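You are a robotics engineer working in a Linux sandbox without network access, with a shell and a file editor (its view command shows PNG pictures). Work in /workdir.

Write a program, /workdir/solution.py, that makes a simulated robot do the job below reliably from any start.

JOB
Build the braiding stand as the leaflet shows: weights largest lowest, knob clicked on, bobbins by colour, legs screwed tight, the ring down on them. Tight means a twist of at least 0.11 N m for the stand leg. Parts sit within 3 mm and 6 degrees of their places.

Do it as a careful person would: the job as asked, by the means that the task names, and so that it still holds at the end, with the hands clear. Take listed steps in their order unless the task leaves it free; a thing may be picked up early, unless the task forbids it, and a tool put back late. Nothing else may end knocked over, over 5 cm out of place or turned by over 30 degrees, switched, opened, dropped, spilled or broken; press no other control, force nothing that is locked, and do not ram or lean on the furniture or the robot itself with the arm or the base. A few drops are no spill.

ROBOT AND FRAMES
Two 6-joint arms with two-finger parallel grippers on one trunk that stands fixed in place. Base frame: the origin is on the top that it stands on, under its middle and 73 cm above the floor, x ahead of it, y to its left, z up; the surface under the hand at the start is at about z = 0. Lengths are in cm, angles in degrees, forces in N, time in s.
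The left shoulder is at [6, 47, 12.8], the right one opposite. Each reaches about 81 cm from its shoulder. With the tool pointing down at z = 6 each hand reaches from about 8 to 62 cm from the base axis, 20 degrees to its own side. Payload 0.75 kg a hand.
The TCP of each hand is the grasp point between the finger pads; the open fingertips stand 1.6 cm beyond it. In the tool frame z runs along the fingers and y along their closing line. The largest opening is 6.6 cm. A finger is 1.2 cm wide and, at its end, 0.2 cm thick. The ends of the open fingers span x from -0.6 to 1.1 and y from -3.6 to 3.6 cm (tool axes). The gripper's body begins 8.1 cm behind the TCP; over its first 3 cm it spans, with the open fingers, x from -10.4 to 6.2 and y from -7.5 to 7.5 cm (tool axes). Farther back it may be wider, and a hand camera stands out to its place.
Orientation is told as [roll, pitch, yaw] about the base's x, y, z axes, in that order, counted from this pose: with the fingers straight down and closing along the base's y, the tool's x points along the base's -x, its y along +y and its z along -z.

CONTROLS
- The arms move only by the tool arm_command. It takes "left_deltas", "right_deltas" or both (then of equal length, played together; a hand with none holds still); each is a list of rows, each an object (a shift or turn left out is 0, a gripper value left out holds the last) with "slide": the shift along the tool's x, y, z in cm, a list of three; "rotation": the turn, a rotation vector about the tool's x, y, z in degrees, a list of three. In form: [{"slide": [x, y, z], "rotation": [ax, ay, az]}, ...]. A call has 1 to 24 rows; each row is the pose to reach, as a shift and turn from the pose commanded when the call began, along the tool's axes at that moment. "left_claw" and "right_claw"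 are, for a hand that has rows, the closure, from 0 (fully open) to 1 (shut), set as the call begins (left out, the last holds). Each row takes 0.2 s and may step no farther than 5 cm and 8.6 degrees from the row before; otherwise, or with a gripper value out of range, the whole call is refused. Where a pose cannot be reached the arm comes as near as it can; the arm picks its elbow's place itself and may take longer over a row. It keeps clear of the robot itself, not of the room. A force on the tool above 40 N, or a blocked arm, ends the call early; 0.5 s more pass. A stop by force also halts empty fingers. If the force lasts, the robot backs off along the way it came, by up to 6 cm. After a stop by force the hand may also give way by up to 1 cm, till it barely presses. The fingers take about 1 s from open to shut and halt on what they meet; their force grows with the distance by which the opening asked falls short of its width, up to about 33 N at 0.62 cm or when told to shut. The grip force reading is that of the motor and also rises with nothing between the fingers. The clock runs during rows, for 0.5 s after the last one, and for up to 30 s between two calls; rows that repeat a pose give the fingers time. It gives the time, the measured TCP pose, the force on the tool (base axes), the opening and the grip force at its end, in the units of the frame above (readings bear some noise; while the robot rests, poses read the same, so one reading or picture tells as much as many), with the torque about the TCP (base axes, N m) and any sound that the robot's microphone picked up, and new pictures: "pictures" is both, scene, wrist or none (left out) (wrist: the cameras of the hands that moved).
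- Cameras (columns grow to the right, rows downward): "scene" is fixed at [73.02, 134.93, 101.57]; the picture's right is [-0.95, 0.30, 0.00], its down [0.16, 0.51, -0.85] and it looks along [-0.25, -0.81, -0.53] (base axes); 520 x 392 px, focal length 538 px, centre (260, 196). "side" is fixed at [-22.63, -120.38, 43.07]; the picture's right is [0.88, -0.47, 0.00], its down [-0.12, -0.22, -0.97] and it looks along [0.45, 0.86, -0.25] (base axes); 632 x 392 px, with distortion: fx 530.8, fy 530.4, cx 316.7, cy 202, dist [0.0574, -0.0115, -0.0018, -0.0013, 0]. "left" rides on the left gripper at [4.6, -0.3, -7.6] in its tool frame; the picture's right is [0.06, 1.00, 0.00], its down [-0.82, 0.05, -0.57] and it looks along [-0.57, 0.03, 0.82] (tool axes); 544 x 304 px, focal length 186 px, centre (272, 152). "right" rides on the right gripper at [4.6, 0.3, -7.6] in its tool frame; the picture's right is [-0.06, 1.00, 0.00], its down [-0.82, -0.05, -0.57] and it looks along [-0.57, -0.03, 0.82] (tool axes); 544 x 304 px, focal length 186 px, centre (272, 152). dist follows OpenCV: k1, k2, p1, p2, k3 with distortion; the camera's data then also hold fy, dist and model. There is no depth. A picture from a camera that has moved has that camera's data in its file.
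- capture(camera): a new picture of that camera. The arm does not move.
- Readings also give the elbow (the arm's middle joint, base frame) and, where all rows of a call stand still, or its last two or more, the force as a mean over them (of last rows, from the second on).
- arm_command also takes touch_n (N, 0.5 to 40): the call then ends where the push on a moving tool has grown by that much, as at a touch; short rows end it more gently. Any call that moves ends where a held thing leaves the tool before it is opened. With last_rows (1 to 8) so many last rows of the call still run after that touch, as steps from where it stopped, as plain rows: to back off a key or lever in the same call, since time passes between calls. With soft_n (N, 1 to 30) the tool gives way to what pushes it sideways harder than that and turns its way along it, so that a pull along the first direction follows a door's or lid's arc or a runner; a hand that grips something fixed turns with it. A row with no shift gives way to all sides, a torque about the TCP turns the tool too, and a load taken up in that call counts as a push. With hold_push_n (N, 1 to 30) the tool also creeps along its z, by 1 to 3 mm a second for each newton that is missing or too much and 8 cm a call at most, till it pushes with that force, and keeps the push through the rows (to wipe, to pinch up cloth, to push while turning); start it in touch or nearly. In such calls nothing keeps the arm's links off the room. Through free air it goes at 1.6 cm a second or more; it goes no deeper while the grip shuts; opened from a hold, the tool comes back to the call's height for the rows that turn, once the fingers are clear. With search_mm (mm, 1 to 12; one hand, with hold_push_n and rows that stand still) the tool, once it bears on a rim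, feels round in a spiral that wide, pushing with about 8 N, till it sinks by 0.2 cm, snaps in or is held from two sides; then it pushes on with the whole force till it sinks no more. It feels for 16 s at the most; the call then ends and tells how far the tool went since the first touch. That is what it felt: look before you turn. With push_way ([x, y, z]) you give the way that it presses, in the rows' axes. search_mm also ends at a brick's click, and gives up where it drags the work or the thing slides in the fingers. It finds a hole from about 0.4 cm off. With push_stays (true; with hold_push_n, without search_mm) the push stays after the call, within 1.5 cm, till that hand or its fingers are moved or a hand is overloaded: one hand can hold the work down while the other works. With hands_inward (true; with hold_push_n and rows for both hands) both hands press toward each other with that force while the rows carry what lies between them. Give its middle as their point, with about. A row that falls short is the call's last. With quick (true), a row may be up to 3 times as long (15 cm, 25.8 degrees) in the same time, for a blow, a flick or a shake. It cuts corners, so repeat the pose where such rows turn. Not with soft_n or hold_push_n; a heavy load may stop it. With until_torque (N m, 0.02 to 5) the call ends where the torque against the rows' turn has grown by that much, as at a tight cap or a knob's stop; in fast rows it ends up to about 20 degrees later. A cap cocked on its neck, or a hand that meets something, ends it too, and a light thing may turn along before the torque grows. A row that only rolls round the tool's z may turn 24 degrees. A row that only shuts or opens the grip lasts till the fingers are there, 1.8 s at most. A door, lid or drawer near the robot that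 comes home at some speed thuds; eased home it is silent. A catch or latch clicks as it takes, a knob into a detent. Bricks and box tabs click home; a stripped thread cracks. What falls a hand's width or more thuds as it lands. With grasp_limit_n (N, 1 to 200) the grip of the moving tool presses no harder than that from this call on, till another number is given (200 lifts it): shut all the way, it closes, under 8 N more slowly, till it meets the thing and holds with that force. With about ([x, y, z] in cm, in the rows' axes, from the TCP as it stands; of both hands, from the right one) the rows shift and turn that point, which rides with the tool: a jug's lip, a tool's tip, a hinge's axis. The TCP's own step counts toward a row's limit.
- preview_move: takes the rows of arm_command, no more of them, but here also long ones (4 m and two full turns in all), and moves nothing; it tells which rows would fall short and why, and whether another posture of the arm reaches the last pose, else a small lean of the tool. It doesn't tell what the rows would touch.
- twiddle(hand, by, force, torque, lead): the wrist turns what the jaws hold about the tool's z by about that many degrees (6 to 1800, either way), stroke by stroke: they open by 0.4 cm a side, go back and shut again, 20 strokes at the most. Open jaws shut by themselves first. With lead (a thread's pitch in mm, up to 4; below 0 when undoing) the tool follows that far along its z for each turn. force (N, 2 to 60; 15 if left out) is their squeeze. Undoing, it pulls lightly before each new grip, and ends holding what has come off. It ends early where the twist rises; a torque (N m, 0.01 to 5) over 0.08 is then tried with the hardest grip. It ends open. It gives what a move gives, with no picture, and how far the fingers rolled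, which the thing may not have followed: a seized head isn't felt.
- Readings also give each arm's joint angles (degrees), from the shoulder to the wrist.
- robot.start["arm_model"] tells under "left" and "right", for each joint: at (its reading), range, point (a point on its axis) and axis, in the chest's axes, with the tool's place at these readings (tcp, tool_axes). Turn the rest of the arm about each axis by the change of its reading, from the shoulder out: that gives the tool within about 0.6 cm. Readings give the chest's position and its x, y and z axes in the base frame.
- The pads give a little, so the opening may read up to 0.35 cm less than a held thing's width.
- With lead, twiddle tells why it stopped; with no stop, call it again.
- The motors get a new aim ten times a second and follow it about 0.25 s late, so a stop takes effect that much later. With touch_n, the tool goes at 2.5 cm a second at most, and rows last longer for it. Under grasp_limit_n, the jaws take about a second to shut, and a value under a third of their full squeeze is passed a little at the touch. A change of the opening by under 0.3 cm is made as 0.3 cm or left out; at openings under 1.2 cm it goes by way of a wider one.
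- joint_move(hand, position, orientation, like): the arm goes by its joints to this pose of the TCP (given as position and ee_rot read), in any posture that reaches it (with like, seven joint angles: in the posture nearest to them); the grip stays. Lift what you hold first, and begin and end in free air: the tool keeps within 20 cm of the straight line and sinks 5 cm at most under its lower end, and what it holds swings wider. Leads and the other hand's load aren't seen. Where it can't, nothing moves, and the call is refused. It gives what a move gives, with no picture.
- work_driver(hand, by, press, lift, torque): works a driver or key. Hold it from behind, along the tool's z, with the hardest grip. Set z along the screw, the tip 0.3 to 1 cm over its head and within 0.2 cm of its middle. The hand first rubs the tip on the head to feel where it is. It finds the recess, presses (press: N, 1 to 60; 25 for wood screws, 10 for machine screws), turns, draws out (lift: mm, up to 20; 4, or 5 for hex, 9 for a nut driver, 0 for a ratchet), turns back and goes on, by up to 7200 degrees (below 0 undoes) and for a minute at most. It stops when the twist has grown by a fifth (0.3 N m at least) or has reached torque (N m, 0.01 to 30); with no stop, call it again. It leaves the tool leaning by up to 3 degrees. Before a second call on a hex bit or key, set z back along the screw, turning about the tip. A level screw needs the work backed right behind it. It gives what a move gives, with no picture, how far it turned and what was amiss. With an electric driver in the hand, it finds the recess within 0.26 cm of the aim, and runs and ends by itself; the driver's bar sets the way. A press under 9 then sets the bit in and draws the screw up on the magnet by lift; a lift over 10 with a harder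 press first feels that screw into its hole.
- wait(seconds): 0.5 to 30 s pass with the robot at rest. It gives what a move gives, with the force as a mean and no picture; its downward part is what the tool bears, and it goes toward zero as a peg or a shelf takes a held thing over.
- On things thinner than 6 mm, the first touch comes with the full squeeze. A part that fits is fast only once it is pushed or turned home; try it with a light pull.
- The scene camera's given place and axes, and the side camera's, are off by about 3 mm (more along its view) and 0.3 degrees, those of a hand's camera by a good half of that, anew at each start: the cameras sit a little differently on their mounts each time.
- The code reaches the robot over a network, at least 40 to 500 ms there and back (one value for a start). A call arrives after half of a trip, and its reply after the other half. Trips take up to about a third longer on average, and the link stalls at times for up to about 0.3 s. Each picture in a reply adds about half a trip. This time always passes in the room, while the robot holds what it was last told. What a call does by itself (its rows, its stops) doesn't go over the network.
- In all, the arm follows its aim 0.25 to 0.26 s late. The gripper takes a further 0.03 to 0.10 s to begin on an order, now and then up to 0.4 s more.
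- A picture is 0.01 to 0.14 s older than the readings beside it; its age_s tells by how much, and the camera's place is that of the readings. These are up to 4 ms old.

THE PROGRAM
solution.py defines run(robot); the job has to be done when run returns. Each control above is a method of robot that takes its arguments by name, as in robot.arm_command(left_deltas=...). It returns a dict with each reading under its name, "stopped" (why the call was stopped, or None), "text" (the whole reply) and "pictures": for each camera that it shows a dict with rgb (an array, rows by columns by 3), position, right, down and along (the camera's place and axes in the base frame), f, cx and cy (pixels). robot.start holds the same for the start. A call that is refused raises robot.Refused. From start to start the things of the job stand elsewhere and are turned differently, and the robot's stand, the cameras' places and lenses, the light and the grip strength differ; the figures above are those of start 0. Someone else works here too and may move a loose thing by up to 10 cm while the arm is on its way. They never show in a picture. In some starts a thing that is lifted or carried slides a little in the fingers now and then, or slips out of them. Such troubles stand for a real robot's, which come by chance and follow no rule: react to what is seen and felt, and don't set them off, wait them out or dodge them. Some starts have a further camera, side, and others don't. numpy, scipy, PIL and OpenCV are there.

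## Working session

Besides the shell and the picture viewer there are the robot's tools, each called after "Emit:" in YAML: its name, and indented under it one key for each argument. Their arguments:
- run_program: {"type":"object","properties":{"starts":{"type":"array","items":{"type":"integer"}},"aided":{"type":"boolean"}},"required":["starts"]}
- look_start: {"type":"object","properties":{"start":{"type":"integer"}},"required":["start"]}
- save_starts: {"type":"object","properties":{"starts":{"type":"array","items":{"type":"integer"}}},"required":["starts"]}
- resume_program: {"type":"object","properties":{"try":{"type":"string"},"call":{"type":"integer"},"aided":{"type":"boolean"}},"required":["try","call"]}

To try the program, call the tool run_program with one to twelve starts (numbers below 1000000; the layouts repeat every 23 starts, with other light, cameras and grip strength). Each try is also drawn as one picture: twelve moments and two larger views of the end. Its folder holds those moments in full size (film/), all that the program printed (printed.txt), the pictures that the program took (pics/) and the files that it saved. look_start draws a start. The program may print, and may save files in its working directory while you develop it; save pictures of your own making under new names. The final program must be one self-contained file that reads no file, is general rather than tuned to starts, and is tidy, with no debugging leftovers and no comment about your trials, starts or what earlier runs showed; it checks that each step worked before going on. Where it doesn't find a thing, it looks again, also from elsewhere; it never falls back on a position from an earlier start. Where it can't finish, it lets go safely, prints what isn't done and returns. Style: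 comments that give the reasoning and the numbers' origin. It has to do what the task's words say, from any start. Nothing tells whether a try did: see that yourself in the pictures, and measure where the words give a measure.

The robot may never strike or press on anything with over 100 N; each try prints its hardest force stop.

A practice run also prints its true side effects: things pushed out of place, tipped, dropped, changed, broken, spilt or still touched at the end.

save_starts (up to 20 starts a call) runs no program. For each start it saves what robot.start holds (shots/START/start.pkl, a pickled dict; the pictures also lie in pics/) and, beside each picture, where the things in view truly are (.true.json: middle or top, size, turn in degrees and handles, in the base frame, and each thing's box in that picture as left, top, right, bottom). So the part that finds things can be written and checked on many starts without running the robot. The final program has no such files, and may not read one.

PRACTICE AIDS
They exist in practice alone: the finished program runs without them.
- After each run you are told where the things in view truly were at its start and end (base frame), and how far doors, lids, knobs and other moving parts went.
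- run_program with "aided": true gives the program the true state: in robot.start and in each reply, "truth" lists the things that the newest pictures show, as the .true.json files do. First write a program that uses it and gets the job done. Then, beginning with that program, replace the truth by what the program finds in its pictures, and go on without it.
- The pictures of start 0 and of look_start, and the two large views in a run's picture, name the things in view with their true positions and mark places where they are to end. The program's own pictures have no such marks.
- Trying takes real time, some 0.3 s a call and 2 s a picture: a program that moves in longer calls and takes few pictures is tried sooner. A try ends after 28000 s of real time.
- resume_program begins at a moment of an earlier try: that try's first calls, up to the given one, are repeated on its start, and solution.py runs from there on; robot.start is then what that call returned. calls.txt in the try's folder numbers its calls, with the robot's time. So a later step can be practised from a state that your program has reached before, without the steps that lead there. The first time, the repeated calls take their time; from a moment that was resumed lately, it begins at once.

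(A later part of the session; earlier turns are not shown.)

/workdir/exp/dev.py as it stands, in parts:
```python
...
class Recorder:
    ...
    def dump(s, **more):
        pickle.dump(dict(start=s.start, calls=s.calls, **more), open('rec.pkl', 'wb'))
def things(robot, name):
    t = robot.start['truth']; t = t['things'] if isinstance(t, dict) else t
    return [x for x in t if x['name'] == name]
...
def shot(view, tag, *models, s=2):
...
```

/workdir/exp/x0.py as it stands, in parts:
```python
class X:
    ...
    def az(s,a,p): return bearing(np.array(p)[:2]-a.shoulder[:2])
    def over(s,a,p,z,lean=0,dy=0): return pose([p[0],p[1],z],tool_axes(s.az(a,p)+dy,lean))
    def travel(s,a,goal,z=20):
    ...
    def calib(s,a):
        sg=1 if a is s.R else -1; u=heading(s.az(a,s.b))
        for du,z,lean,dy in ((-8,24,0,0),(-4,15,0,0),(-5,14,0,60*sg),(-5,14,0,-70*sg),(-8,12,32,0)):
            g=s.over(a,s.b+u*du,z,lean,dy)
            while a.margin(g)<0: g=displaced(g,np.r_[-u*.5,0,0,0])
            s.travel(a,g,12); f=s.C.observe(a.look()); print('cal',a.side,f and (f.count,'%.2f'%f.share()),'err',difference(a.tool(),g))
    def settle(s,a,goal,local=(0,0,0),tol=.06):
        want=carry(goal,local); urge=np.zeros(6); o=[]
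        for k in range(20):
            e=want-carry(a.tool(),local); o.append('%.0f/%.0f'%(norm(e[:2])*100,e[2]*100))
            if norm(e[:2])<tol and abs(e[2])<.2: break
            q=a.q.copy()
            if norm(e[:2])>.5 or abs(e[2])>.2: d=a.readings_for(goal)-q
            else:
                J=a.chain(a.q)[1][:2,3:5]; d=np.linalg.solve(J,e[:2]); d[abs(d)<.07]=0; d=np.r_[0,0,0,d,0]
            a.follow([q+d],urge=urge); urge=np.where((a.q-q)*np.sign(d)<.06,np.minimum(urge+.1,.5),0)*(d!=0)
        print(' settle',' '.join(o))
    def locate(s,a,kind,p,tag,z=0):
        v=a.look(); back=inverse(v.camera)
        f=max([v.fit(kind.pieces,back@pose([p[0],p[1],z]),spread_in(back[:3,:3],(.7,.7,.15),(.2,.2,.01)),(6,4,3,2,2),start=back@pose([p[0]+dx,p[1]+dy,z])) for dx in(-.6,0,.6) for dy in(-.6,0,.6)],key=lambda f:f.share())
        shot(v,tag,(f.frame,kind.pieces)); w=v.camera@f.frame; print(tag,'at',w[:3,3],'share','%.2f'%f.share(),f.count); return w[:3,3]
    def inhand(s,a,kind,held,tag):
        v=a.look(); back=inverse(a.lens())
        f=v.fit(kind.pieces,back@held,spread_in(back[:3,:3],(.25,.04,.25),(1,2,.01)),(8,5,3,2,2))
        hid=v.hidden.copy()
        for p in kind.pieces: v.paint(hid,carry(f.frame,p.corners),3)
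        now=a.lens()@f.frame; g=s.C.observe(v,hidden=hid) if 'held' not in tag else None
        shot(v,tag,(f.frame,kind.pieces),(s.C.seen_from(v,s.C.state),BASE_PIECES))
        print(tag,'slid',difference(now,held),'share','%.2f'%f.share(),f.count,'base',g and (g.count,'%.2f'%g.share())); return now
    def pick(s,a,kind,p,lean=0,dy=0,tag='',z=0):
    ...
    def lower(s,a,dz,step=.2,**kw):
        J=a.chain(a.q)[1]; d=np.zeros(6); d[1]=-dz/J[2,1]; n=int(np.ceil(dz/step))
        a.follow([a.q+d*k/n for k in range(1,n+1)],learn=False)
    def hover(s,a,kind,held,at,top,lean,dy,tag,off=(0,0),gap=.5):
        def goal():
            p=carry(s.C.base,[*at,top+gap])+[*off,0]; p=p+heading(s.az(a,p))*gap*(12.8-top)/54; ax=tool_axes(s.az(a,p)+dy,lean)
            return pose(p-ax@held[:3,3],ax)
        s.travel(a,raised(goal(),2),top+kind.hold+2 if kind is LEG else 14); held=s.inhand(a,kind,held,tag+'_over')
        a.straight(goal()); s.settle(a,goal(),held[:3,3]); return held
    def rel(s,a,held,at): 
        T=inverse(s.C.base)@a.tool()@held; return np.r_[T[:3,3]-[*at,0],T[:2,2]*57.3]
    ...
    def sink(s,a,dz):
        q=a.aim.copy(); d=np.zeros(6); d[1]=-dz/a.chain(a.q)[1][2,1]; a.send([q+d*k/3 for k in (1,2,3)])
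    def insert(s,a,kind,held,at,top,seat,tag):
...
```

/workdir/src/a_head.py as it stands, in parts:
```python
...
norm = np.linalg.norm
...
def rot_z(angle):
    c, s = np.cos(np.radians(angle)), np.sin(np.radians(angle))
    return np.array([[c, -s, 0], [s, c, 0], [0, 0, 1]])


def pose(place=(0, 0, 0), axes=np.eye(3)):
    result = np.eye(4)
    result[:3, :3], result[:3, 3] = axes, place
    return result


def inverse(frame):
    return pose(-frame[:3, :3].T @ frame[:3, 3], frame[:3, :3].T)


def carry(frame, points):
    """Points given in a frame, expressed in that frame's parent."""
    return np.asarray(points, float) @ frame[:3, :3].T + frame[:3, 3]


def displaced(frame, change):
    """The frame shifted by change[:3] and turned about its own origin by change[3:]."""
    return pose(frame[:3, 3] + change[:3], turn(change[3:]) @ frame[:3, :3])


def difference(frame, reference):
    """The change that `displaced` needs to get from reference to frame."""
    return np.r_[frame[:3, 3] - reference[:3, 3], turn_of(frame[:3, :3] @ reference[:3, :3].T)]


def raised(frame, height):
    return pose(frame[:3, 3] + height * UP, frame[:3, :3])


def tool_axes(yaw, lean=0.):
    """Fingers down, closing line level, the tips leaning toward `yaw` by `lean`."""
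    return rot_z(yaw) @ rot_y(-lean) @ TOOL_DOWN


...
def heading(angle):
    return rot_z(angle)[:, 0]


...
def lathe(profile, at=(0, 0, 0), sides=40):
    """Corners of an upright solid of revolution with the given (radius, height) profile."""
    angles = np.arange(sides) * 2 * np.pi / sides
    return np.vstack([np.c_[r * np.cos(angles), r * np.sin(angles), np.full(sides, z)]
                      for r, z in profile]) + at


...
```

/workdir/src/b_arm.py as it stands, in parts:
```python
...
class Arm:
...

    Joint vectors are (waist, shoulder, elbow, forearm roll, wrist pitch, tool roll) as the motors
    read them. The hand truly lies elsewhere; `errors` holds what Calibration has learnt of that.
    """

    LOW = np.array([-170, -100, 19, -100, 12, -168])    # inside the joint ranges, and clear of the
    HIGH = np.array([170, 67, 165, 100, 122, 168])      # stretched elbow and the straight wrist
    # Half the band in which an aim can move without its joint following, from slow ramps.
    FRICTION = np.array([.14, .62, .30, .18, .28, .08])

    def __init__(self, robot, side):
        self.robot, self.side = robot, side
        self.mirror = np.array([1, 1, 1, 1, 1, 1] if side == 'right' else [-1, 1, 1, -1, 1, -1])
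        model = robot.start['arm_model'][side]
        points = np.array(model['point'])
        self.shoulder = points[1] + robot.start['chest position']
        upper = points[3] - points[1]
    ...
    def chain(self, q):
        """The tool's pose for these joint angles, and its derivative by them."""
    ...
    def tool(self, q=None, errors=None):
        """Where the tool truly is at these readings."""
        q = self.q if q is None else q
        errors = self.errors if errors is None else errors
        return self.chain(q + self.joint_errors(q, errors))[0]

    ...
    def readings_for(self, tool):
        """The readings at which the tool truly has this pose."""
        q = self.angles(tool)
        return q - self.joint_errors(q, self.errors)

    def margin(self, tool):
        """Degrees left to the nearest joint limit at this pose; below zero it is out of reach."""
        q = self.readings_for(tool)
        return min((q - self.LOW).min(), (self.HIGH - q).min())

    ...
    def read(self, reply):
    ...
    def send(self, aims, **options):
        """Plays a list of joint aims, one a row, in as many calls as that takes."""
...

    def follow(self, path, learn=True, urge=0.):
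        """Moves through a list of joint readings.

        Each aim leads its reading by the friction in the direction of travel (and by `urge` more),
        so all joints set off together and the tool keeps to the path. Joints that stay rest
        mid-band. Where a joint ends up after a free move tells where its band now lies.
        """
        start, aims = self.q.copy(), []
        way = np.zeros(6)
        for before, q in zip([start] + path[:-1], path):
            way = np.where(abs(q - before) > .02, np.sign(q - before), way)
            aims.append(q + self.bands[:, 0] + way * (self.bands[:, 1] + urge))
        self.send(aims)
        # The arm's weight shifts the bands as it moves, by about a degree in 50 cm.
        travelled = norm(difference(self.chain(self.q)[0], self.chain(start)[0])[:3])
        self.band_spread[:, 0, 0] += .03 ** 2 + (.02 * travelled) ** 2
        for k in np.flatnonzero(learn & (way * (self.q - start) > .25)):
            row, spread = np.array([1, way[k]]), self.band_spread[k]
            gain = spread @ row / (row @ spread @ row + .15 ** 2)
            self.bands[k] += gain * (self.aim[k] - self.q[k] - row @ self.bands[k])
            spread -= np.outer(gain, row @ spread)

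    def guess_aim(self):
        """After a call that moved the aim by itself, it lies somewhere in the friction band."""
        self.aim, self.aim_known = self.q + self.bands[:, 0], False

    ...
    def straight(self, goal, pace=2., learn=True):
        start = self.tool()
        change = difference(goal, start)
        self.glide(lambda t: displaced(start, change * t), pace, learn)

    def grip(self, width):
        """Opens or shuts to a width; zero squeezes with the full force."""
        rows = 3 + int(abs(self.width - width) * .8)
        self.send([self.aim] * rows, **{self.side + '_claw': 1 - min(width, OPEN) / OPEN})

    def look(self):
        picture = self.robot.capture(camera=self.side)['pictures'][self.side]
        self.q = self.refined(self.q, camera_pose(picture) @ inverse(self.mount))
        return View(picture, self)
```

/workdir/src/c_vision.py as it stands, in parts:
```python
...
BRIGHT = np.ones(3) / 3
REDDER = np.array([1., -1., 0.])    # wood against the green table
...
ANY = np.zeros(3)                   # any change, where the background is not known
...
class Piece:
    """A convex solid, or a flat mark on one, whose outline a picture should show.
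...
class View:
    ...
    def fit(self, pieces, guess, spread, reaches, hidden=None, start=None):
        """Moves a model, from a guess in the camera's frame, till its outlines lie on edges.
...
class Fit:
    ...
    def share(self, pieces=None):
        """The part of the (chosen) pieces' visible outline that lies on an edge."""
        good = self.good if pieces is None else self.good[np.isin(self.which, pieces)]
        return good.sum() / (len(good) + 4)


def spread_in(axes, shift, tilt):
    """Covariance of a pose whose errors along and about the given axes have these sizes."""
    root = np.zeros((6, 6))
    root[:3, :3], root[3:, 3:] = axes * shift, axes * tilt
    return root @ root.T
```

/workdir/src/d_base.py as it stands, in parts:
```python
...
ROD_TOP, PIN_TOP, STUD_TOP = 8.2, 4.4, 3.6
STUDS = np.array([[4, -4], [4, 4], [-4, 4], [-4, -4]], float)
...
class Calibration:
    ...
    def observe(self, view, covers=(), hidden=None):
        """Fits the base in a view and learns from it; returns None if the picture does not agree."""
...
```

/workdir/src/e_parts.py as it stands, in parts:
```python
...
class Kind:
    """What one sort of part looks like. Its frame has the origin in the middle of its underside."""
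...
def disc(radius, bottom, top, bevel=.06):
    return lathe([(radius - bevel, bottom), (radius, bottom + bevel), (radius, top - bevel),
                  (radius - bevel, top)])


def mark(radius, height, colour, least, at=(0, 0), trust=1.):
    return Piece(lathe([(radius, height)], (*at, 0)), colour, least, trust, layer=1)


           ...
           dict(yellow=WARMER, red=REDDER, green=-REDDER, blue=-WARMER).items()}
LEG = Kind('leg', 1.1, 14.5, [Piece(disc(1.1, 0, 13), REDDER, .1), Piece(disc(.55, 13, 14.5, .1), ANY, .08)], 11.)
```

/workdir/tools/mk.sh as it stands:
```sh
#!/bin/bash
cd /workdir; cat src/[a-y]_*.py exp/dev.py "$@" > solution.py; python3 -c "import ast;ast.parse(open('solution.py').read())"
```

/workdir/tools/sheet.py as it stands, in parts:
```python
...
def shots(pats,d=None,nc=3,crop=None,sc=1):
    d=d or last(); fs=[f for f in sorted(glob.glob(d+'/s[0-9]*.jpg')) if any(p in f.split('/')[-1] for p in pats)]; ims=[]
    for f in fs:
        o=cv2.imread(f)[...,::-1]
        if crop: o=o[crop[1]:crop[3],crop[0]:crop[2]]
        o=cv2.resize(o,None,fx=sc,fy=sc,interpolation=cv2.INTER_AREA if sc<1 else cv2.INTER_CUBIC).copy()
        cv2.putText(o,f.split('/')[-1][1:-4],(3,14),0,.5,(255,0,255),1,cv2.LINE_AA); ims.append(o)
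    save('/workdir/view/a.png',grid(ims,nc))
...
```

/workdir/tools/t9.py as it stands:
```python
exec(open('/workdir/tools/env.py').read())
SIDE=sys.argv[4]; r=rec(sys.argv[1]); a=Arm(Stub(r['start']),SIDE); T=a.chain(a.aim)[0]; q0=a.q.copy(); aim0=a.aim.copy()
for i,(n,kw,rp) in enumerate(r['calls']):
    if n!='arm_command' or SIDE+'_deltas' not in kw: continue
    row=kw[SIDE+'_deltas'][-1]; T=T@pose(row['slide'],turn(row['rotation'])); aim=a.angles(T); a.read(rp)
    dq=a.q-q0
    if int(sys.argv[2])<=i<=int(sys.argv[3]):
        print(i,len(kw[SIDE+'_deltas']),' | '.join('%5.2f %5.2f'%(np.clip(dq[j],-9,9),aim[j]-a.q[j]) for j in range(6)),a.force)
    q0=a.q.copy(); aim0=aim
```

```bash
cd /workdir && python3 - <<'E'
s=open('src/b_arm.py').read()
a=s.index('    def follow('); b=s.index('    def guess_aim(')
s=s[:a]+'''    def follow(self, path, learn=True):
        """Moves through a list of joint readings.

        Each aim leads its reading by the friction in the direction of travel, so all joints set
        off together and the tool keeps to the path. Joints that stay rest mid-band.
        """
        start, aims = self.q.copy(), []
        way = np.zeros(6)
        for before, q in zip([start] + path[:-1], path):
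            way = np.where(abs(q - before) > .02, np.sign(q - before), way)
            aims.append(q + self.bands[:, 0] + way * self.bands[:, 1])
        self.send(aims)
        # The arm's weight shifts the bands as it moves, by about a degree in 50 cm.
        travelled = norm(difference(self.chain(self.q)[0], self.chain(start)[0])[:3])
        self.band_spread[:, 0, 0] += (.02 * travelled) ** 2
        if learn:
            self.learn_bands(start, way)

    def learn_bands(self, start, way, dithered=()):
        """Where a joint came to rest in free air tells where its friction band now lies."""
        self.band_spread[:, 0, 0] += .07 ** 2
        for k, moved in enumerate(self.q - start):
            if k in dithered or abs(moved) > .2:
                edge = 0 if k in dithered else way[k] if way[k] else np.sign(moved) / 2
                row, spread = np.array([1, edge]), self.band_spread[k]
                gain = spread @ row / (row @ spread @ row + .15 ** 2)
                self.bands[k] += gain * (self.aim[k] - self.q[k] - row @ self.bands[k])
                spread -= np.outer(gain, row @ spread)

    def dither(self, change):
        """Shakes forearm roll and wrist pitch to rest at changed readings.

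        From rest these joints stick and then jump by half a degree. A dying shake lands within
        0.15 degrees instead, and mid-band, where they stay put while the shoulder moves.
        """
        start, wrist = self.q.copy(), np.array([0, 0, 0, 1, 1, 0])
        middle = start + np.r_[0, 0, 0, change, 0] + self.bands[:, 0]
        self.send([middle + wrist * swing for swing in (1.2, 1.2, -.9, -.9, .6, .6, -.35, -.35, 0)])
        self.learn_bands(start, np.zeros(6), (3, 4))

'''+s[b:]
s=s.replace("FRICTION = np.array([.14, .62, .30, .18, .28, .08])","FRICTION = np.array([.12, .6, .4, .13, .28, .06])")
open('src/b_arm.py','w').write(s)

s=open('src/e_parts.py').read()
a=s.index('LEG = Kind')
s=s[:a]+'''LEG = Kind('leg', 1.1, 14.5, [Piece(disc(1.1, 0, 13, .03), REDDER - .3 * BRIGHT),
                              Piece(lathe([(.58, 13), (.58, 14.2), (.4, 14.5)]), ANY),
                              Piece(lathe([(1.08, 13)]), ANY, trust=.3), mark(.4, 14.5, ANY, .08)], 11.)


'''
open('src/e_parts.py','w').write(s)

s=open('exp/x0.py').read()
a=s.index('    def settle('); b=s.index('    def locate(')
s=s[:a]+'''    def settle(s,a,goal,local=(0,0,0),tol=.06):
        want=carry(goal,local); o=[]; fine=False
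        for k in range(25):
            e=want-carry(a.tool(),local); o.append('%.0f/%.0f'%(norm(e[:2])*100,e[2]*100))
            if norm(e[:2])<tol and abs(e[2])<.25 and (fine or tol>.1): break
            if norm(e[:2])>.6 or abs(e[2])>.25: a.follow([a.readings_for(goal)]); fine=False
            else:
                J=a.chain(a.q)[1]; J=J[:3]+np.radians(np.cross(J[3:].T,a.tool()[:3,:3]@local)).T
                a.dither(np.linalg.solve(J[:2,3:5],e[:2])); fine=True
        print(' settle',' '.join(o))
'''+s[b:]
s=s.replace("f=v.fit(kind.pieces,back@held,spread_in(back[:3,:3],(.25,.04,.25),(1,2,.01)),(8,5,3,2,2))",
"""mid=pose([0,0,kind.hold]); G=np.eye(6); G[:3,3:]=np.radians(np.cross(np.eye(3),(back@held)[:3,:3]@[0,0,-kind.hold])).T
        f=max([v.fit(kind.pieces,back@held,G@spread_in(back[:3,:3],(.25,.08,.25),(1,2,.01))@G.T,(6,4,3,2,2),start=back@displaced(held,[dx,0,dz,0,0,0])) for dx in (-.3,0,.3) for dz in (-.3,0,.3)],key=lambda f:f.share())""")
s=s.replace("p=p+heading(s.az(a,p))*gap*(12.8-top)/54;","p=p+heading(s.az(a,p))*gap*(12.8-top)/52;")
open('exp/x0.py','w').write(s)
E
cat > exp/x3.py <<'E'
def run(robot):
    robot=Recorder(robot)
    try: go(robot)
    finally: robot.dump()
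def extra(r): return [(a,b) for a,b in r.items() if not a.startswith(('left','right','chest','time','text','truth','pic')) and b]
def go(robot):
    x=X(robot); R,L=x.R,x.L
    def tr(tag):
        shot(L.look(),tag); print('   ',tag,[(t['centre'],t['yaw'],t['tilt'],t['foot_top_z']) for t in robot.last_truth if 'leg' in t['name']][-1:],x.rel(L,held,at),L.force,L.reply['left_torque'],extra(L.reply))
    x.travel(L,pose([30,30,30],tool_axes(0)),26); x.calib(R); x.travel(R,pose([30,-38,30],tool_axes(0)),26); x.calib(L)
    p=things(robot,'stand leg')[0]['centre']
    kind=LEG; held=x.pick(L,kind,p,0,0,'leg',1.4)
    at=STUDS[1]; print('true stud',things(robot,'braiding stand base')[0]['centre'][:2]+(rot_z(-6)@[4,4,0])[:2])
    held=x.hover(L,kind,held,at,STUD_TOP,0,140,'leg'); print(L.q); tr('hover')
    x.lower(L,1.); tr('low'); x.sink(L,.4); tr('sink'); x.sink(L,.4); tr('sink')
    for k in range(4):
        L.send([L.aim+np.array([0,0,0,0,0,20.*j]) for j in range(1,5)][:4-(k==3)]); tr('roll')
    up=L.q.copy(); up[1]-=.8; L.follow([up],False); tr('pull'); L.follow([L.q],False); x.sink(L,.8); tr('back')
    for k in range(5):
        r=robot.twiddle(hand='left',by=360*2,force=15,torque=.15,lead=1.25); L.read(r); print(r['time'],L.width,L.q[5]); tr('tw')
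        if r['stopped']: break
E
tools/mk.sh exp/x0.py exp/x3.py
```

```text
(no output)
```

Emit:
run_program:
  starts: [8]
  aided: true

```text
start 8: the program ran to its end; ended at 133 s after 66 calls; force stops 0; side effects: bs leg1 is still touched; picture: runs/018_start8/film.png
truly, at the start (base frame, cm): braiding stand base middle [25.3, -1.6, 4.1], turned -6.0 degrees; largest counterweight middle [49.5, -26.5, 0.6], turned -89.0 degrees; large counterweight middle [18.9, -33.8, 0.6], turned -27.0 degrees; small counterweight middle [39.5, -30.5, 0.6], turned -82.0 degrees; smallest counterweight middle [40.9, -16.6, 0.6], turned -179.0 degrees; braiding bobbin middle [31.5, -24.7, 1.8], turned -97.0 degrees; braiding bobbin middle [28.0, -37.9, 1.8], turned 49.0 degrees; braiding bobbin middle [25.7, -18.5, 1.8], turned -84.0 degrees; braiding bobbin middle [41.8, -23.7, 1.8], turned -8.0 degrees; braiding bobbin middle [42.9, -43.3, 1.8], turned 28.0 degrees; braiding bobbin middle [15.2, -19.8, 1.8], turned 79.0 degrees; braiding bobbin middle [29.5, -30.7, 1.8], turned -98.0 degrees; braiding bobbin middle [34.4, -18.7, 1.8], turned -98.0 degrees; top ring middle [41.8, 22.9, 0.8], turned -175.0 degrees; weight knob middle [56.9, -29.8, 1.1], turned 84.0 degrees; stand leg middle [27.4, 32.4, 8.7], turned -125.0 degrees
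truly, at the end (base frame, cm): braiding stand base middle [25.3, -1.6, 4.1], turned -6.0 degrees; largest counterweight middle [49.5, -26.5, 0.6], turned -89.0 degrees; large counterweight middle [18.9, -33.8, 0.6], turned -27.0 degrees; small counterweight middle [39.5, -30.5, 0.6], turned -82.0 degrees; smallest counterweight middle [40.9, -16.6, 0.6], turned -179.0 degrees; braiding bobbin middle [31.5, -24.7, 1.8], turned -97.0 degrees; braiding bobbin middle [28.0, -37.9, 1.8], turned 49.0 degrees; braiding bobbin middle [25.7, -18.5, 1.8], turned -84.0 degrees; braiding bobbin middle [41.8, -23.7, 1.8], turned -8.0 degrees; braiding bobbin middle [42.9, -43.3, 1.8], turned 28.0 degrees; braiding bobbin middle [15.2, -19.8, 1.8], turned 79.0 degrees; braiding bobbin middle [29.5, -30.7, 1.8], turned -98.0 degrees; braiding bobbin middle [34.4, -18.7, 1.8], turned -98.0 degrees; top ring middle [41.8, 22.9, 0.8], turned -175.0 degrees; weight knob middle [56.9, -29.8, 1.1], turned 84.0 degrees; stand leg middle [29.7, 1.9, 9.7], turned -10.0 degrees
cal right (333, '0.93') err [-0.7   0.05 -0.52 -0.07  3.07  0.66]
cal right (388, '0.92') err [ 0.35 -0.59  0.03  0.18  0.52  1.69]
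cal right (392, '0.87') err [ 0.2  -0.04 -0.19 -0.38 -0.18 -0.37]
cal right (329, '0.91') err [-0.06 -0.   -0.19 -0.28  0.33 -0.04]
cal right (432, '0.91') err [ 0.01  0.22  0.55  0.36 -0.42  0.07]
cal left (308, '0.85') err [-0.11 -0.51 -0.47 -0.16 -0.8   0.63]
cal left (360, '0.85') err [-0.08  0.08  0.07 -0.14 -0.27  0.15]
cal left (362, '0.85') err [-0.01 -0.02 -0.51  0.56  0.29  0.27]
cal left (332, '0.86') err [-0.02  0.16 -0.07  0.33  0.26 -0.28]
cal left (406, '0.85') err [ 0.12 -0.12  0.32 -0.32 -0.14  0.47]
leg_pre at [27.35 32.42  1.14] share 0.89 120
 settle 5/-26 3/-5
width 2.04 33.2
leg_held slid [-0.04 -0.05  0.13 -0.05 -0.47  0.  ] share 0.90 155 base None
true stud [29.7   1.96]
leg_over slid [-0.    0.01  0.03 -0.03  0.11  0.  ] share 0.91 155 base (206, '0.85')
 settle 8/7 10/-3 5/-0
[ -62.23   32.7    56.28    0.23   92.09 -139.01]
    hover [([29.6, 1.7, 11.4], -13.0, 0, [4.2, 18.7])] [-0.   -0.07  4.09 -0.04 -0.64] [-1.6  4.  -0.9] [-0.06, 0.05, 0.0] []
    low [([29.7, 1.7, 10.3], -13.0, 1, [3.0, 17.6])] [-0.04  0.    2.99  0.42 -1.57] [ 1.5 -0.9  2.6] [0.14, 0.0, -0.01] []
    sink [([29.8, 1.8, 9.8], -12.0, 0, [2.6, 17.1])] [-0.    0.24  2.54  0.78 -2.13] [-2.4  6.4  2.9] [-0.04, -0.11, -0.02] []
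    sink [([29.8, 1.8, 9.8], -12.0, 0, [2.6, 17.1])] [-0.01  0.25  2.54  0.83 -2.23] [-5.3 10.8  4. ] [-0.23, -0.21, 0.01] []
    roll [([29.8, 1.8, 9.8], -93.0, 0, [2.6, 17.1])] [-0.03  0.2   2.47  0.71 -2.18] [-2.3  7.7  2.1] [-0.15, -0.11, 0.0] []
    roll [([29.8, 1.8, 9.8], -173.0, 0, [2.5, 17.0])] [-0.03  0.22  2.4   0.6  -2.11] [ 0.3 -0.9  7.7] [0.2, -0.07, 0.04] []
    roll [([29.8, 1.8, 9.8], 106.0, 0, [2.5, 17.0])] [-0.04  0.25  2.36  0.68 -2.23] [-5.1  8.6  1.8] [-0.5, -0.26, 0.03] []
    roll [([29.8, 1.8, 9.7], 44.0, 0, [2.5, 17.0])] [-0.08  0.31  2.31  1.02 -2.5 ] [ 0.  -0.3  7.4] [0.17, 0.03, 0.04] []
    pull [([29.7, 1.8, 9.8], 45.0, 0, [2.5, 17.0])] [-0.12  0.34  2.33  1.04 -2.56] [-1.3  3.  -6.7] [-0.46, 0.08, 0.05] []
    back [([29.7, 1.8, 9.7], 44.0, 0, [2.5, 17.0])] [-0.15  0.37  2.32  1.11 -2.71] [-2.4  5.8  8. ] [-0.02, 0.38, 0.0] []
132.6 2.1 158.16863935755683
    tw [([29.7, 2.0, 9.7], -10.0, 0, [2.5, 17.0])] [-0.41  0.75  2.3   1.6  -3.59] [ 0.5 -1.3  0.2] [0.02, 0.07, 0.05] [('stopped', 'the arm has no room for the strokes'), ('fingers rolled', 54.0), ('strokes', 3)]
```

```bash
cd /workdir && tail -n +11 $(ls -d runs/* | tail -1)/printed.txt | cut -c1-400 | head -16
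```

```text
leg_pre at [27.35 32.42  1.14] share 0.89 120
 settle 5/-26 3/-5
width 2.04 33.2
leg_held slid [-0.04 -0.05  0.13 -0.05 -0.47  0.  ] share 0.90 155 base None
true stud [29.7   1.96]
leg_over slid [-0.    0.01  0.03 -0.03  0.11  0.  ] share 0.91 155 base (206, '0.85')
 settle 8/7 10/-3 5/-0
[ -62.23   32.7    56.28    0.23   92.09 -139.01]
    hover [([29.6, 1.7, 11.4], -13.0, 0, [4.2, 18.7])] [-0.   -0.07  4.09 -0.04 -0.64] [-1.6  4.  -0.9] [-0.06, 0.05, 0.0] []
    low [([29.7, 1.7, 10.3], -13.0, 1, [3.0, 17.6])] [-0.04  0.    2.99  0.42 -1.57] [ 1.5 -0.9  2.6] [0.14, 0.0, -0.01] []
    sink [([29.8, 1.8, 9.8], -12.0, 0, [2.6, 17.1])] [-0.    0.24  2.54  0.78 -2.13] [-2.4  6.4  2.9] [-0.04, -0.11, -0.02] []
    sink [([29.8, 1.8, 9.8], -12.0, 0, [2.6, 17.1])] [-0.01  0.25  2.54  0.83 -2.23] [-5.3 10.8  4. ] [-0.23, -0.21, 0.01] []
    roll [([29.8, 1.8, 9.8], -93.0, 0, [2.6, 17.1])] [-0.03  0.2   2.47  0.71 -2.18] [-2.3  7.7  2.1] [-0.15, -0.11, 0.0] []
    roll [([29.8, 1.8, 9.8], -173.0, 0, [2.5, 17.0])] [-0.03  0.22  2.4   0.6  -2.11] [ 0.3 -0.9  7.7] [0.2, -0.07, 0.04] []
    roll [([29.8, 1.8, 9.8], 106.0, 0, [2.5, 17.0])] [-0.04  0.25  2.36  0.68 -2.23] [-5.1  8.6  1.8] [-0.5, -0.26, 0.03] []
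    roll [([29.8, 1.8, 9.7], 44.0, 0, [2.5, 17.0])] [-0.08  0.31  2.31  1.02 -2.5 ] [ 0.  -0.3  7.4] [0.17, 0.03, 0.04] []
```

```bash
cd /workdir && cat > exp/x5.py <<'E'
def run(robot):
    robot=Recorder(robot)
    try: go(robot)
    finally: robot.dump()
def extra(r): return [(a,b) for a,b in r.items() if not a.startswith(('left','right','chest','time','text','truth','pic')) and b]
def go(robot):
    x=X(robot); R,L=x.R,x.L
    def tr(a,tag,at):
        shot(a.look(),tag); p=carry(x.C.base,[*at,0]); print('   ',tag,[(t['centre'],t['yaw'],t['tilt']) for t in robot.last_truth if 'base' in t['name'] or 'leg' in t['name'] and norm(p[:2]-t['centre'][:2])<3],(inverse(x.C.base)@a.tool())[:3,3]-[*at,0],a.reply[a.side+'_torque'],extra(a.reply),round(a.q[5]),a.width)
    x.travel(L,pose([30,30,30],tool_axes(0)),26); x.calib(R); x.travel(R,pose([30,-38,30],tool_axes(0)),26); x.calib(L)
    t=things(robot,'stand leg')[0]; kind=LEG
    S=sorted(STUDS,key=lambda s:-norm(carry(x.C.base,[*s,0])-L.shoulder))
    for k,at in enumerate(S):
        p=np.array(t['centre'])+5.4*k*heading(t['yaw']); lean=25 if k<2 else 12
        held=x.pick(L,kind,p,lean,0,'leg',1.4)
        x.travel(L,raised(L.tool(),8),20)
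        p=carry(x.C.base,[*at,0]); x.travel(L,x.over(L,p,30,lean),30)
        held=x.hover(L,kind,held,at,STUD_TOP,lean,0,'leg'); x.insert(L,kind,held,at,STUD_TOP,2.55,'leg')
        L.grip(4); tr(L,'free',at); L.straight(displaced(L.tool(),np.r_[-7*L.tool()[:3,2],0,0,0]))
    x.travel(L,pose([30,30,30],tool_axes(0)),26)
    for k,at in enumerate(S):
        a=R if k<2 else L; p=carry(x.C.base,[*at,0])
        if k==2: x.travel(R,pose([30,-38,30],tool_axes(0)),26)
        a.grip(4); x.travel(a,x.over(a,p,19.5),22); x.C.observe(a.look()); p=carry(x.C.base,[*at,0]); print('margin',a.margin(x.over(a,p,13.6)))
        g=x.over(a,p,13.6); a.straight(g); x.settle(a,g,tol=.09); tr(a,'at',at)
        for by,tq in ((1800,.15),(360,.15),(180,.2),(180,.3))+(((180,.5),) if k==3 else ()):
            r=robot.twiddle(hand=a.side,by=by,force=15,torque=tq,lead=1.25); a.read(r); a.guess_aim(); print(by,tq,r['time'],end=''); tr(a,'tw',at)
        a.grip(4.5); a.straight(raised(a.tool(),6),learn=False)
E
tools/mk.sh exp/x0.py exp/x5.py
```

```text
(no output)
```

Emit:
run_program:
  starts: [0]
  aided: true

```text
start 0: the program ran to its end; ended at 816 s after 313 calls; force stops 0; side effects: none; picture: runs/019_start0/film.png
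truly, at the start (base frame, cm): braiding stand base middle [36.2, -2.0, 4.1], turned -83.0 degrees; largest counterweight middle [44.3, -38.5, 0.6], turned -36.0 degrees; large counterweight middle [53.6, -28.7, 0.6], turned -22.0 degrees; small counterweight middle [25.0, -34.1, 0.6], turned -127.0 degrees; smallest counterweight middle [31.5, -47.4, 0.6], turned 113.0 degrees; braiding bobbin middle [42.1, -19.8, 1.8], turned -119.0 degrees; braiding bobbin middle [23.2, -46.2, 1.8], turned -7.0 degrees; braiding bobbin middle [11.7, -11.2, 1.8], turned 109.0 degrees; braiding bobbin middle [35.5, -34.9, 1.8], turned -150.0 degrees; braiding bobbin middle [25.9, -40.5, 1.8], turned 104.0 degrees; braiding bobbin middle [13.2, -22.5, 1.8], turned -109.0 degrees; braiding bobbin middle [23.3, -25.1, 1.8], turned 32.0 degrees; braiding bobbin middle [34.1, -19.7, 1.8], turned -63.0 degrees; top ring middle [39.9, 26.7, 0.8], turned -68.0 degrees; weight knob middle [47.3, -27.9, 1.1], turned -88.0 degrees; stand leg middle [19.1, 31.9, 8.7], turned -105.0 degrees
truly, at the end (base frame, cm): braiding stand base middle [35.7, -2.2, 4.1], turned -82.0 degrees; largest counterweight middle [44.3, -38.5, 0.6], turned -36.0 degrees; large counterweight middle [53.6, -28.7, 0.6], turned -22.0 degrees; small counterweight middle [25.0, -34.1, 0.6], turned -127.0 degrees; smallest counterweight middle [31.5, -47.4, 0.6], turned 113.0 degrees; braiding bobbin middle [42.1, -19.8, 1.8], turned -119.0 degrees; braiding bobbin middle [23.2, -46.2, 1.8], turned -7.0 degrees; braiding bobbin middle [11.7, -11.2, 1.8], turned 109.0 degrees; braiding bobbin middle [35.5, -34.9, 1.8], turned -150.0 degrees; braiding bobbin middle [25.9, -40.5, 1.8], turned 104.0 degrees; braiding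 bobbin middle [13.2, -22.5, 1.8], turned -109.0 degrees; braiding bobbin middle [23.3, -25.1, 1.8], turned 32.0 degrees; braiding bobbin middle [34.1, -19.7, 1.8], turned -63.0 degrees; top ring middle [39.9, 26.7, 0.8], turned -68.0 degrees; weight knob middle [47.3, -27.9, 1.1], turned -88.0 degrees; stand leg middle [43.8, -14.7, 2.7], turned -9.0 degrees
/-21 10/-12 16/-15 10/-26 23/-23 2/-21
    at [([35.8, -1.6, 4.1], -85.0, 0)] [-0.02 -0.04 13.84] [0.12, -0.05, 0.0] [] 2 4.06
1800 0.15 558.7    tw [([35.9, -1.8, 4.1], -84.0, 0)] [ 0.31 -0.49 11.89] [-0.07, 0.13, -0.01] [('fingers rolled', 638.0), ('strokes', 5)] 160 6.6
360 0.15 633.0    tw [([35.8, -2.0, 4.1], -83.0, 0)] [ 0.6  -0.31 11.66] [0.14, -0.04, -0.01] [('fingers rolled', 351.0), ('strokes', 3)] 147 6.58
180 0.2 693.9    tw [([35.6, -2.3, 4.1], -82.0, 0)] [ 0.05 -0.58 11.72] [0.13, -0.16, 0.04] [('fingers rolled', 180.0), ('strokes', 5)] 142 5.29
180 0.3 727.5    tw [([35.7, -2.2, 4.1], -82.0, 0)] [ 0.22 -0.52 11.64] [0.14, 0.0, -0.03] [('stopped', 'it turns too hard, or the strokes slip, at about 0.26 N m'), ('fingers rolled', 130.0), ('strokes', 4)] 135 3.36
margin 12.746463778715409
 settle 7/120 6/15 7/28 5/-7 12/-65 4/-26 4/19 5/80 5/-32 3/20 7/26 4/-58 10/14 2/15
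    at [([35.7, -2.2, 4.1], -82.0, 0)] [-0.06  0.05 13.44] [-0.14, -0.08, 0.01] [] -1 3.96
1800 0.15 772.2    tw [([35.7, -2.2, 4.1], -82.0, 0)] [-0.06  0.07 13.62] [-0.06, 0.0, 0.01] [('stopped', 'the jaws are shut, and hold nothing')] -1 0.0
360 0.15 774.8    tw [([35.7, -2.2, 4.1], -82.0, 0)] [-0.07  0.07 13.64] [-0.1, 0.01, -0.02] [('stopped', 'the jaws are shut, and hold nothing')] -1 0.0
180 0.2 777.4    tw [([35.7, -2.2, 4.1], -82.0, 0)] [-0.06  0.08 13.67] [-0.04, -0.01, -0.01] [('stopped', 'the jaws are shut, and hold nothing')] -1 0.0
180 0.3 780.0    tw [([35.7, -2.2, 4.1], -82.0, 0)] [-0.07  0.09 13.7 ] [-0.01, -0.01, -0.01] [('stopped', 'the jaws are shut, and hold nothing')] -1 0.0
margin 31.461910895276162
 settle 14/11 7/-6
    at [([35.7, -2.2, 4.1], -82.0, 0)] [ 0.03  0.03 13.65] [-0.18, 0.0, 0.01] [] -1 3.96
1800 0.15 800.6    tw [([35.7, -2.2, 4.1], -82.0, 0)] [-0.    0.07 13.71] [-0.1, -0.13, -0.02] [('stopped', 'the jaws are shut, and hold nothing')] -1 0.1
360 0.15 803.2    tw [([35.7, -2.2, 4.1], -82.0, 0)] [-0.01  0.07 13.73] [-0.09, -0.03, 0.03] [('stopped', 'the jaws are shut, and hold nothing')] -1 0.1
180 0.2 805.8    tw [([35.7, -2.2, 4.1], -82.0, 0)] [-0.01  0.07 13.75] [-0.08, -0.01, -0.03] [('stopped', 'the jaws are shut, and hold nothing')] -1 0.1
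180 0.3 808.4    tw [([35.7, -2.2, 4.1], -82.0, 0)] [-0.01  0.07 13.76] [-0.04, -0.07, 0.01] [('stopped', 'the jaws are shut, and hold nothing')] -1 0.1
180 0.5 811.0    tw [([35.7, -2.2, 4.1], -82.0, 0)] [-0.02  0.09 13.77] [0.0, -0.05, 0.0] [('stopped', 'the jaws are shut, and hold nothing')] -1 0.1
```

```bash
cd /workdir && tail -n +11 $(ls -d runs/* | tail -1)/printed.txt | cut -c1-330 | grep -v -e width -e _held | head -52
```

```text
leg_pre at [19.1  31.79  1.18] share 0.95 156
 settle 21/-41 29/6 31/4 9/11
leg_over slid [-0.    0.03 -0.01 -0.2  -0.09 -0.  ] share 0.95 216 base (187, '0.96')
 settle 17/56 6/56 4/23 3/31 5/57 20/48 3/30 7/57 13/49 7/37 11/41 5/32 8/58 11/31 10/28 8/25 8/24 9/26 10/32 9/28 5/11 14/-24 13/-9 24/3 9/27
hover [-0.01  0.17  3.81 -0.16  0.52] [0.07 0.4  0.28 0.13 0.14 0.06]
low [ 0.01  0.21  3.54 -0.05  0.48] [-3.7  5.8  3.4]
sink [ 0.14  0.28  3.54 -0.09  0.43] [-5.8  9.3  2.4]
sink [ 0.4   0.42  3.52 -0.61  0.18] [-1.7  2.2  7.3]
None [[0.25, -0.31, -0.24]]
search [ 0.68  0.55  3.28 -0.48  0.43] [-6.5  8.3  7. ]
seat [ 0.73  0.59  3.27 -0.81  0.28] [ 4.7 -8.6 11.1]
    free [([36.2, -2.0, 4.1], -83.0, 0)] [ 0.54  0.72 14.11] [0.09, 0.14, -0.01] [] 0 3.96
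leg_pre at [17.45 26.61  1.25] share 0.93 153
 settle 5/-37 11/1
leg_over slid [-0.01  0.02  0.   -0.1  -0.02 -0.  ] share 0.93 210 base (214, '0.86')
 settle 9/-2 13/-6 6/-9 26/-47 18/20 12/10 20/1 5/1
hover [ 0.09  0.08  4.09 -0.5   0.22] [0.06 0.45 0.34 0.12 0.16 0.05]
low [-0.12 -0.01  3.76 -0.12  0.36] [-3.   5.9 -0.8]
sink [-0.05  0.03  3.56  0.16  0.46] [-4.6  8.7 -0.9]
sink [ 0.09  0.01  3.5  -0.03  0.39] [-0.3 -1.2  4.2]
None [[-0.47, 0.39, -0.07]]
search [-0.27 -0.5   2.5  -0.43  0.42] [-3.7  4.4  3.7]
seat [-0.39 -0.55  2.48 -0.08  0.51] [-3.2  4.1 -5.4]
    free [([35.8, -1.6, 4.1], -85.0, 0)] [-0.68  0.22 13.31] [0.12, 0.13, 0.02] [] 0 3.96
leg_pre at [15.97 21.53  1.26] share 0.93 148
 settle 8/-31 3/-1
leg_over slid [-0.01 -0.   -0.01 -0.01 -0.05 -0.  ] share 0.95 188 base None
 settle 6/46 7/57 9/56 10/21 18/29 7/57 16/29 17/55 9/-6 12/-7 18/16 9/13 13/28 34/26 38/28 30/25 30/-11 18/6 28/-3 30/-5 15/-8 8/-3 22/-14 13/17 21/-9
hover [ 0.07  0.21  4.31 -1.13  1.83] [0.04 0.44 0.26 0.12 0.11 0.04]
low [-0.06  0.27  3.52 -0.41  2.21] [-5.3  6.1  0. ]
sink [ 0.07  0.37  3.49 -0.58  2.18] [-3.7  4.6  2.3]
sink [ 0.15  0.42  3.48 -0.73  2.08] [ 3.1 -2.3 10.7]
None [[-0.25, 0.09, -0.18]]
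search [-0.01  0.22  3.32 -0.61  1.87] [ 3.5 -4.5 13.6]
seat [ 0.16  0.35  3.3  -1.36  1.43] [ 4.1 -4.2 16.4]
    free [([35.8, -1.6, 4.1], -85.0, 0)] [-0.16  0.7  14.22] [0.03, -0.08, 0.01] [] -1 3.95
leg_pre at [14.51 16.42  1.26] share 0.94 150
 settle 2/-45 3/-0
leg_over slid [-0.    0.01 -0.01 -0.05 -0.04  0.  ] share 0.95 191 base None
 settle 8/-10 6/-1
hover [ 0.03  0.01  4.11 -0.29  0.47] [0.05 0.49 0.29 0.11 0.14 0.04]
low [ 0.1   0.08  3.72 -0.26  0.38] [-0.2 -0.3  1.6]
sink [0.03 0.04 3.54 0.12 0.55] [-2.   1.9  4.6]
sink [0.07 0.05 3.54 0.07 0.53] [-3.2  5.5  6.9]
None [[-0.3, 0.33, -0.16]]
search [-0.35 -0.22  3.39  0.41  0.66] [-2.7  5.   5. ]
seat [ 0.13  0.1   3.34 -0.54  0.24] [ 1.9 -3.2 13. ]
    free [([35.8, -1.6, 4.1], -85.0, 0)] [-0.    0.23 14.19] [0.05, 0.0, 0.04] [] -1 3.96
margin 26.963238359079362
 settle 24/23 20/56 25/5 2/-29 4/-56 4/-59 4/-59 5/-60 6/-60 5/-60 6/-53 5/-41 8/28 7/-33 4/-16 13/-44 8/22 6/19
    at [([35.8, -1.6, 4.1], -85.0, 0)] [-0.02 -0.06 13.45] [0.08, -0.06, 0.04] [] 3 4.0
1800 0.15 437.7    tw [([35.8, -1.6, 4.1], -85.0, 0)] [-0.03 -0.07 13.46] [-0.08, 0.07, 0.01] [('stopped', 'the jaws are shut, and hold nothing')] 3 0.0
```

```bash
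cd /workdir && python3 tools/t9.py runs/019_start0 47 82 left | cut -c1-130; python3 -c "
import sys; sys.path[:0]=['tools']
from sheet import *
shots(['over','free'],crop=(250,0,850,400),nc=4,sc=.7)"
```

```text
47 1  0.02 -0.01 | -0.05 -0.85 | -0.50 -0.21 |  0.09  0.32 |  0.36 -0.17 | -0.15 -0.20 [ 1.7 -3.7 -1.4]
48 9 -0.01  0.02 | -0.01  0.01 |  0.17 -0.23 |  0.09  0.04 | -0.10 -0.11 | -0.21  0.19 [-3.4  5.  -3.2]
49 1  0.00  0.00 |  0.01 -0.85 |  0.43  0.09 | -0.00 -0.12 | -0.30 -0.20 |  0.00  0.27 [  8.1 -11.8   3.2]
50 1  0.02 -0.02 | -0.02 -0.83 | -0.21 -0.42 | -0.05 -0.07 |  0.51 -0.25 |  0.02  0.25 [-1.4  2.4 -3.8]
51 1  0.00 -0.10 | -0.02 -0.82 | -0.20  0.43 |  0.01  0.06 | -0.19 -0.52 |  0.00  0.25 [ 5.7 -8.6  2.5]
52 1 -0.00 -0.10 | -0.00 -0.81 |  0.48  0.05 | -0.00  0.06 | -0.34 -0.19 | -0.00  0.25 [ 6.9 -8.8  2. ]
53 1  0.01 -0.10 | -0.03 -0.78 | -0.11 -0.57 | -0.01  0.07 |  0.22  0.03 |  0.44 -0.19 [-0.9  0.6 -3.8]
54 1 -0.00 -0.10 | -0.04 -0.75 | -0.05 -0.52 |  0.02  0.05 | -0.29  0.16 | -0.48 -0.05 [  6.7 -10.8   1.8]
55 1 -0.03 -0.07 |  0.01 -0.75 | -0.03 -0.49 | -0.05  0.10 |  0.35  0.11 | -0.01  0.14 [-0.2  1.2 -2.7]
56 1  0.02 -0.01 | -0.02 -0.73 | -0.11 -0.38 |  0.00  0.24 |  0.01 -0.22 |  0.05  0.09 [-2.8  4.6 -2.5]
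57 1 -0.00 -0.09 | -0.01 -0.72 |  0.50 -0.24 | -0.00  0.24 | -0.39  0.18 |  0.00  0.09 [ 1.6 -1.9  0.4]
58 1 -0.01 -0.00 | -0.04 -0.69 | -0.45 -0.67 |  0.04  0.19 |  0.48  0.13 | -0.01  0.10 [-2.4  3.  -3. ]
59 1  0.00 -0.00 | -0.03 -0.65 |  0.01 -0.36 |  0.00  0.06 | -0.01 -0.18 |  0.00  0.10 [ 3.2 -4.  -0.6]
60 1 -0.00 -0.00 | -0.02 -0.64 | -0.00 -0.36 |  0.00  0.06 | -0.02 -0.16 |  0.00  0.10 [ 5.4 -7.3  1.3]
61 1  0.00 -0.00 | -0.01 -0.62 | -0.01 -0.35 | -0.00  0.06 |  0.01 -0.17 | -0.00  0.10 [ 5.7 -7.1  1.1]
62 9  0.01 -0.01 | -0.01  0.01 |  0.15 -0.52 | -0.12  0.17 | -0.41  0.33 | -0.30  0.24 [ 3.2 -5.3  1.5]
63 1 -0.02 -0.07 |  0.01 -0.61 |  0.01 -0.83 |  0.18  0.22 |  0.27  0.38 |  0.44  0.19 [-0.7  1.3 -3.1]
64 1  0.00  0.00 | -0.03 -0.59 | -0.01 -0.81 | -0.00 -0.04 |  0.01  0.37 | -0.00  0.05 [-0.8  1.8 -2.4]
65 1  0.00 -0.00 |  0.02 -0.60 | -0.32 -0.50 | -0.00 -0.04 |  0.18  0.06 |  0.05  0.00 [-3.3  2.7 -4.3]
66 9  0.02 -0.02 |  0.22 -0.22 | -1.05  0.80 | -0.42  0.48 |  0.74 -0.57 |  0.18 -0.02 [-4.   6.4 -1.7]
67 9  0.01 -0.01 | -0.01 -0.34 |  0.26  0.06 |  0.45  0.17 | -0.04 -0.06 |  0.12  0.04 [-4.7  7.4 -2.9]
68 9  0.00  0.00 |  0.00 -0.36 |  0.13  0.02 | -0.22  0.25 |  0.24 -0.47 |  0.13  0.02 [-3.9  7.2 -2.7]
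69 9  0.00  0.00 | -0.00 -0.36 |  0.53 -0.38 |  0.03  0.19 | -0.79  0.06 |  0.10  0.06 [-2.4  3.5 -2.5]
70 1  0.00 -0.11 |  0.01 -1.17 |  0.04  0.40 |  0.28  0.19 | -0.16 -0.45 | -0.43 -0.09 [ 4.6 -5.8 -0.2]
71 6 -0.02  0.02 |  0.20  0.85 |  0.13 -0.30 |  0.09  0.08 | -0.25  0.11 | -0.02  0.06 [-3.7  5.8  3.4]
72 3  0.00  0.02 |  0.40  0.81 | -0.72  0.43 | -0.00  0.08 |  0.26 -0.15 |  0.05  0.01 [-5.8  9.3  2.4]
73 3  0.01  0.02 | -0.01  1.19 |  0.22  0.21 |  0.01  0.07 | -0.78  0.63 | -0.04  0.05 [-1.7  2.2  7.3]
74 3  0.10 -0.09 |  1.53 -0.34 | -2.41  2.61 | -0.31  0.38 |  1.11 -0.48 |  0.34 -0.28 [-6.5  8.3  7. ]
75 2  0.04 -0.13 | -0.49 -1.24 |  1.02  3.40 | -0.10  0.48 | -0.90 -1.15 |  0.19 -0.48 [ 4.7 -8.6 11.1]
76 4 -0.01 -0.12 | -0.09 -1.15 |  0.38  3.01 |  0.09  0.39 | -0.21 -0.94 |  0.03 -0.50 [ 5.1 -6.2  2.5]
78 6  0.71 -0.75 | -6.44 -2.52 |  2.01  1.17 |  0.03  0.35 |  6.53 -0.39 |  0.45 -0.70 [ 6.4 -8.2  0.9]
80 4 -0.91 -0.25 |  4.59 -1.80 | -9.00  0.91 |  0.19  0.20 |  9.00  0.07 | -0.25 -0.42 [-4.6 10.  -4.1]
81 22 -3.48 -1.51 | -9.00 -0.87 |  9.00 -1.06 |  0.16  0.71 | -9.00  1.46 | -1.01 -2.12 [ 0.8 -3.1  3.1]
82 4  0.51 -1.47 |  2.00 -1.06 |  7.50 -0.73 | -0.26  0.77 | -7.70  1.67 | -0.17 -2.00 [0.4 0.2 3. ]
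```

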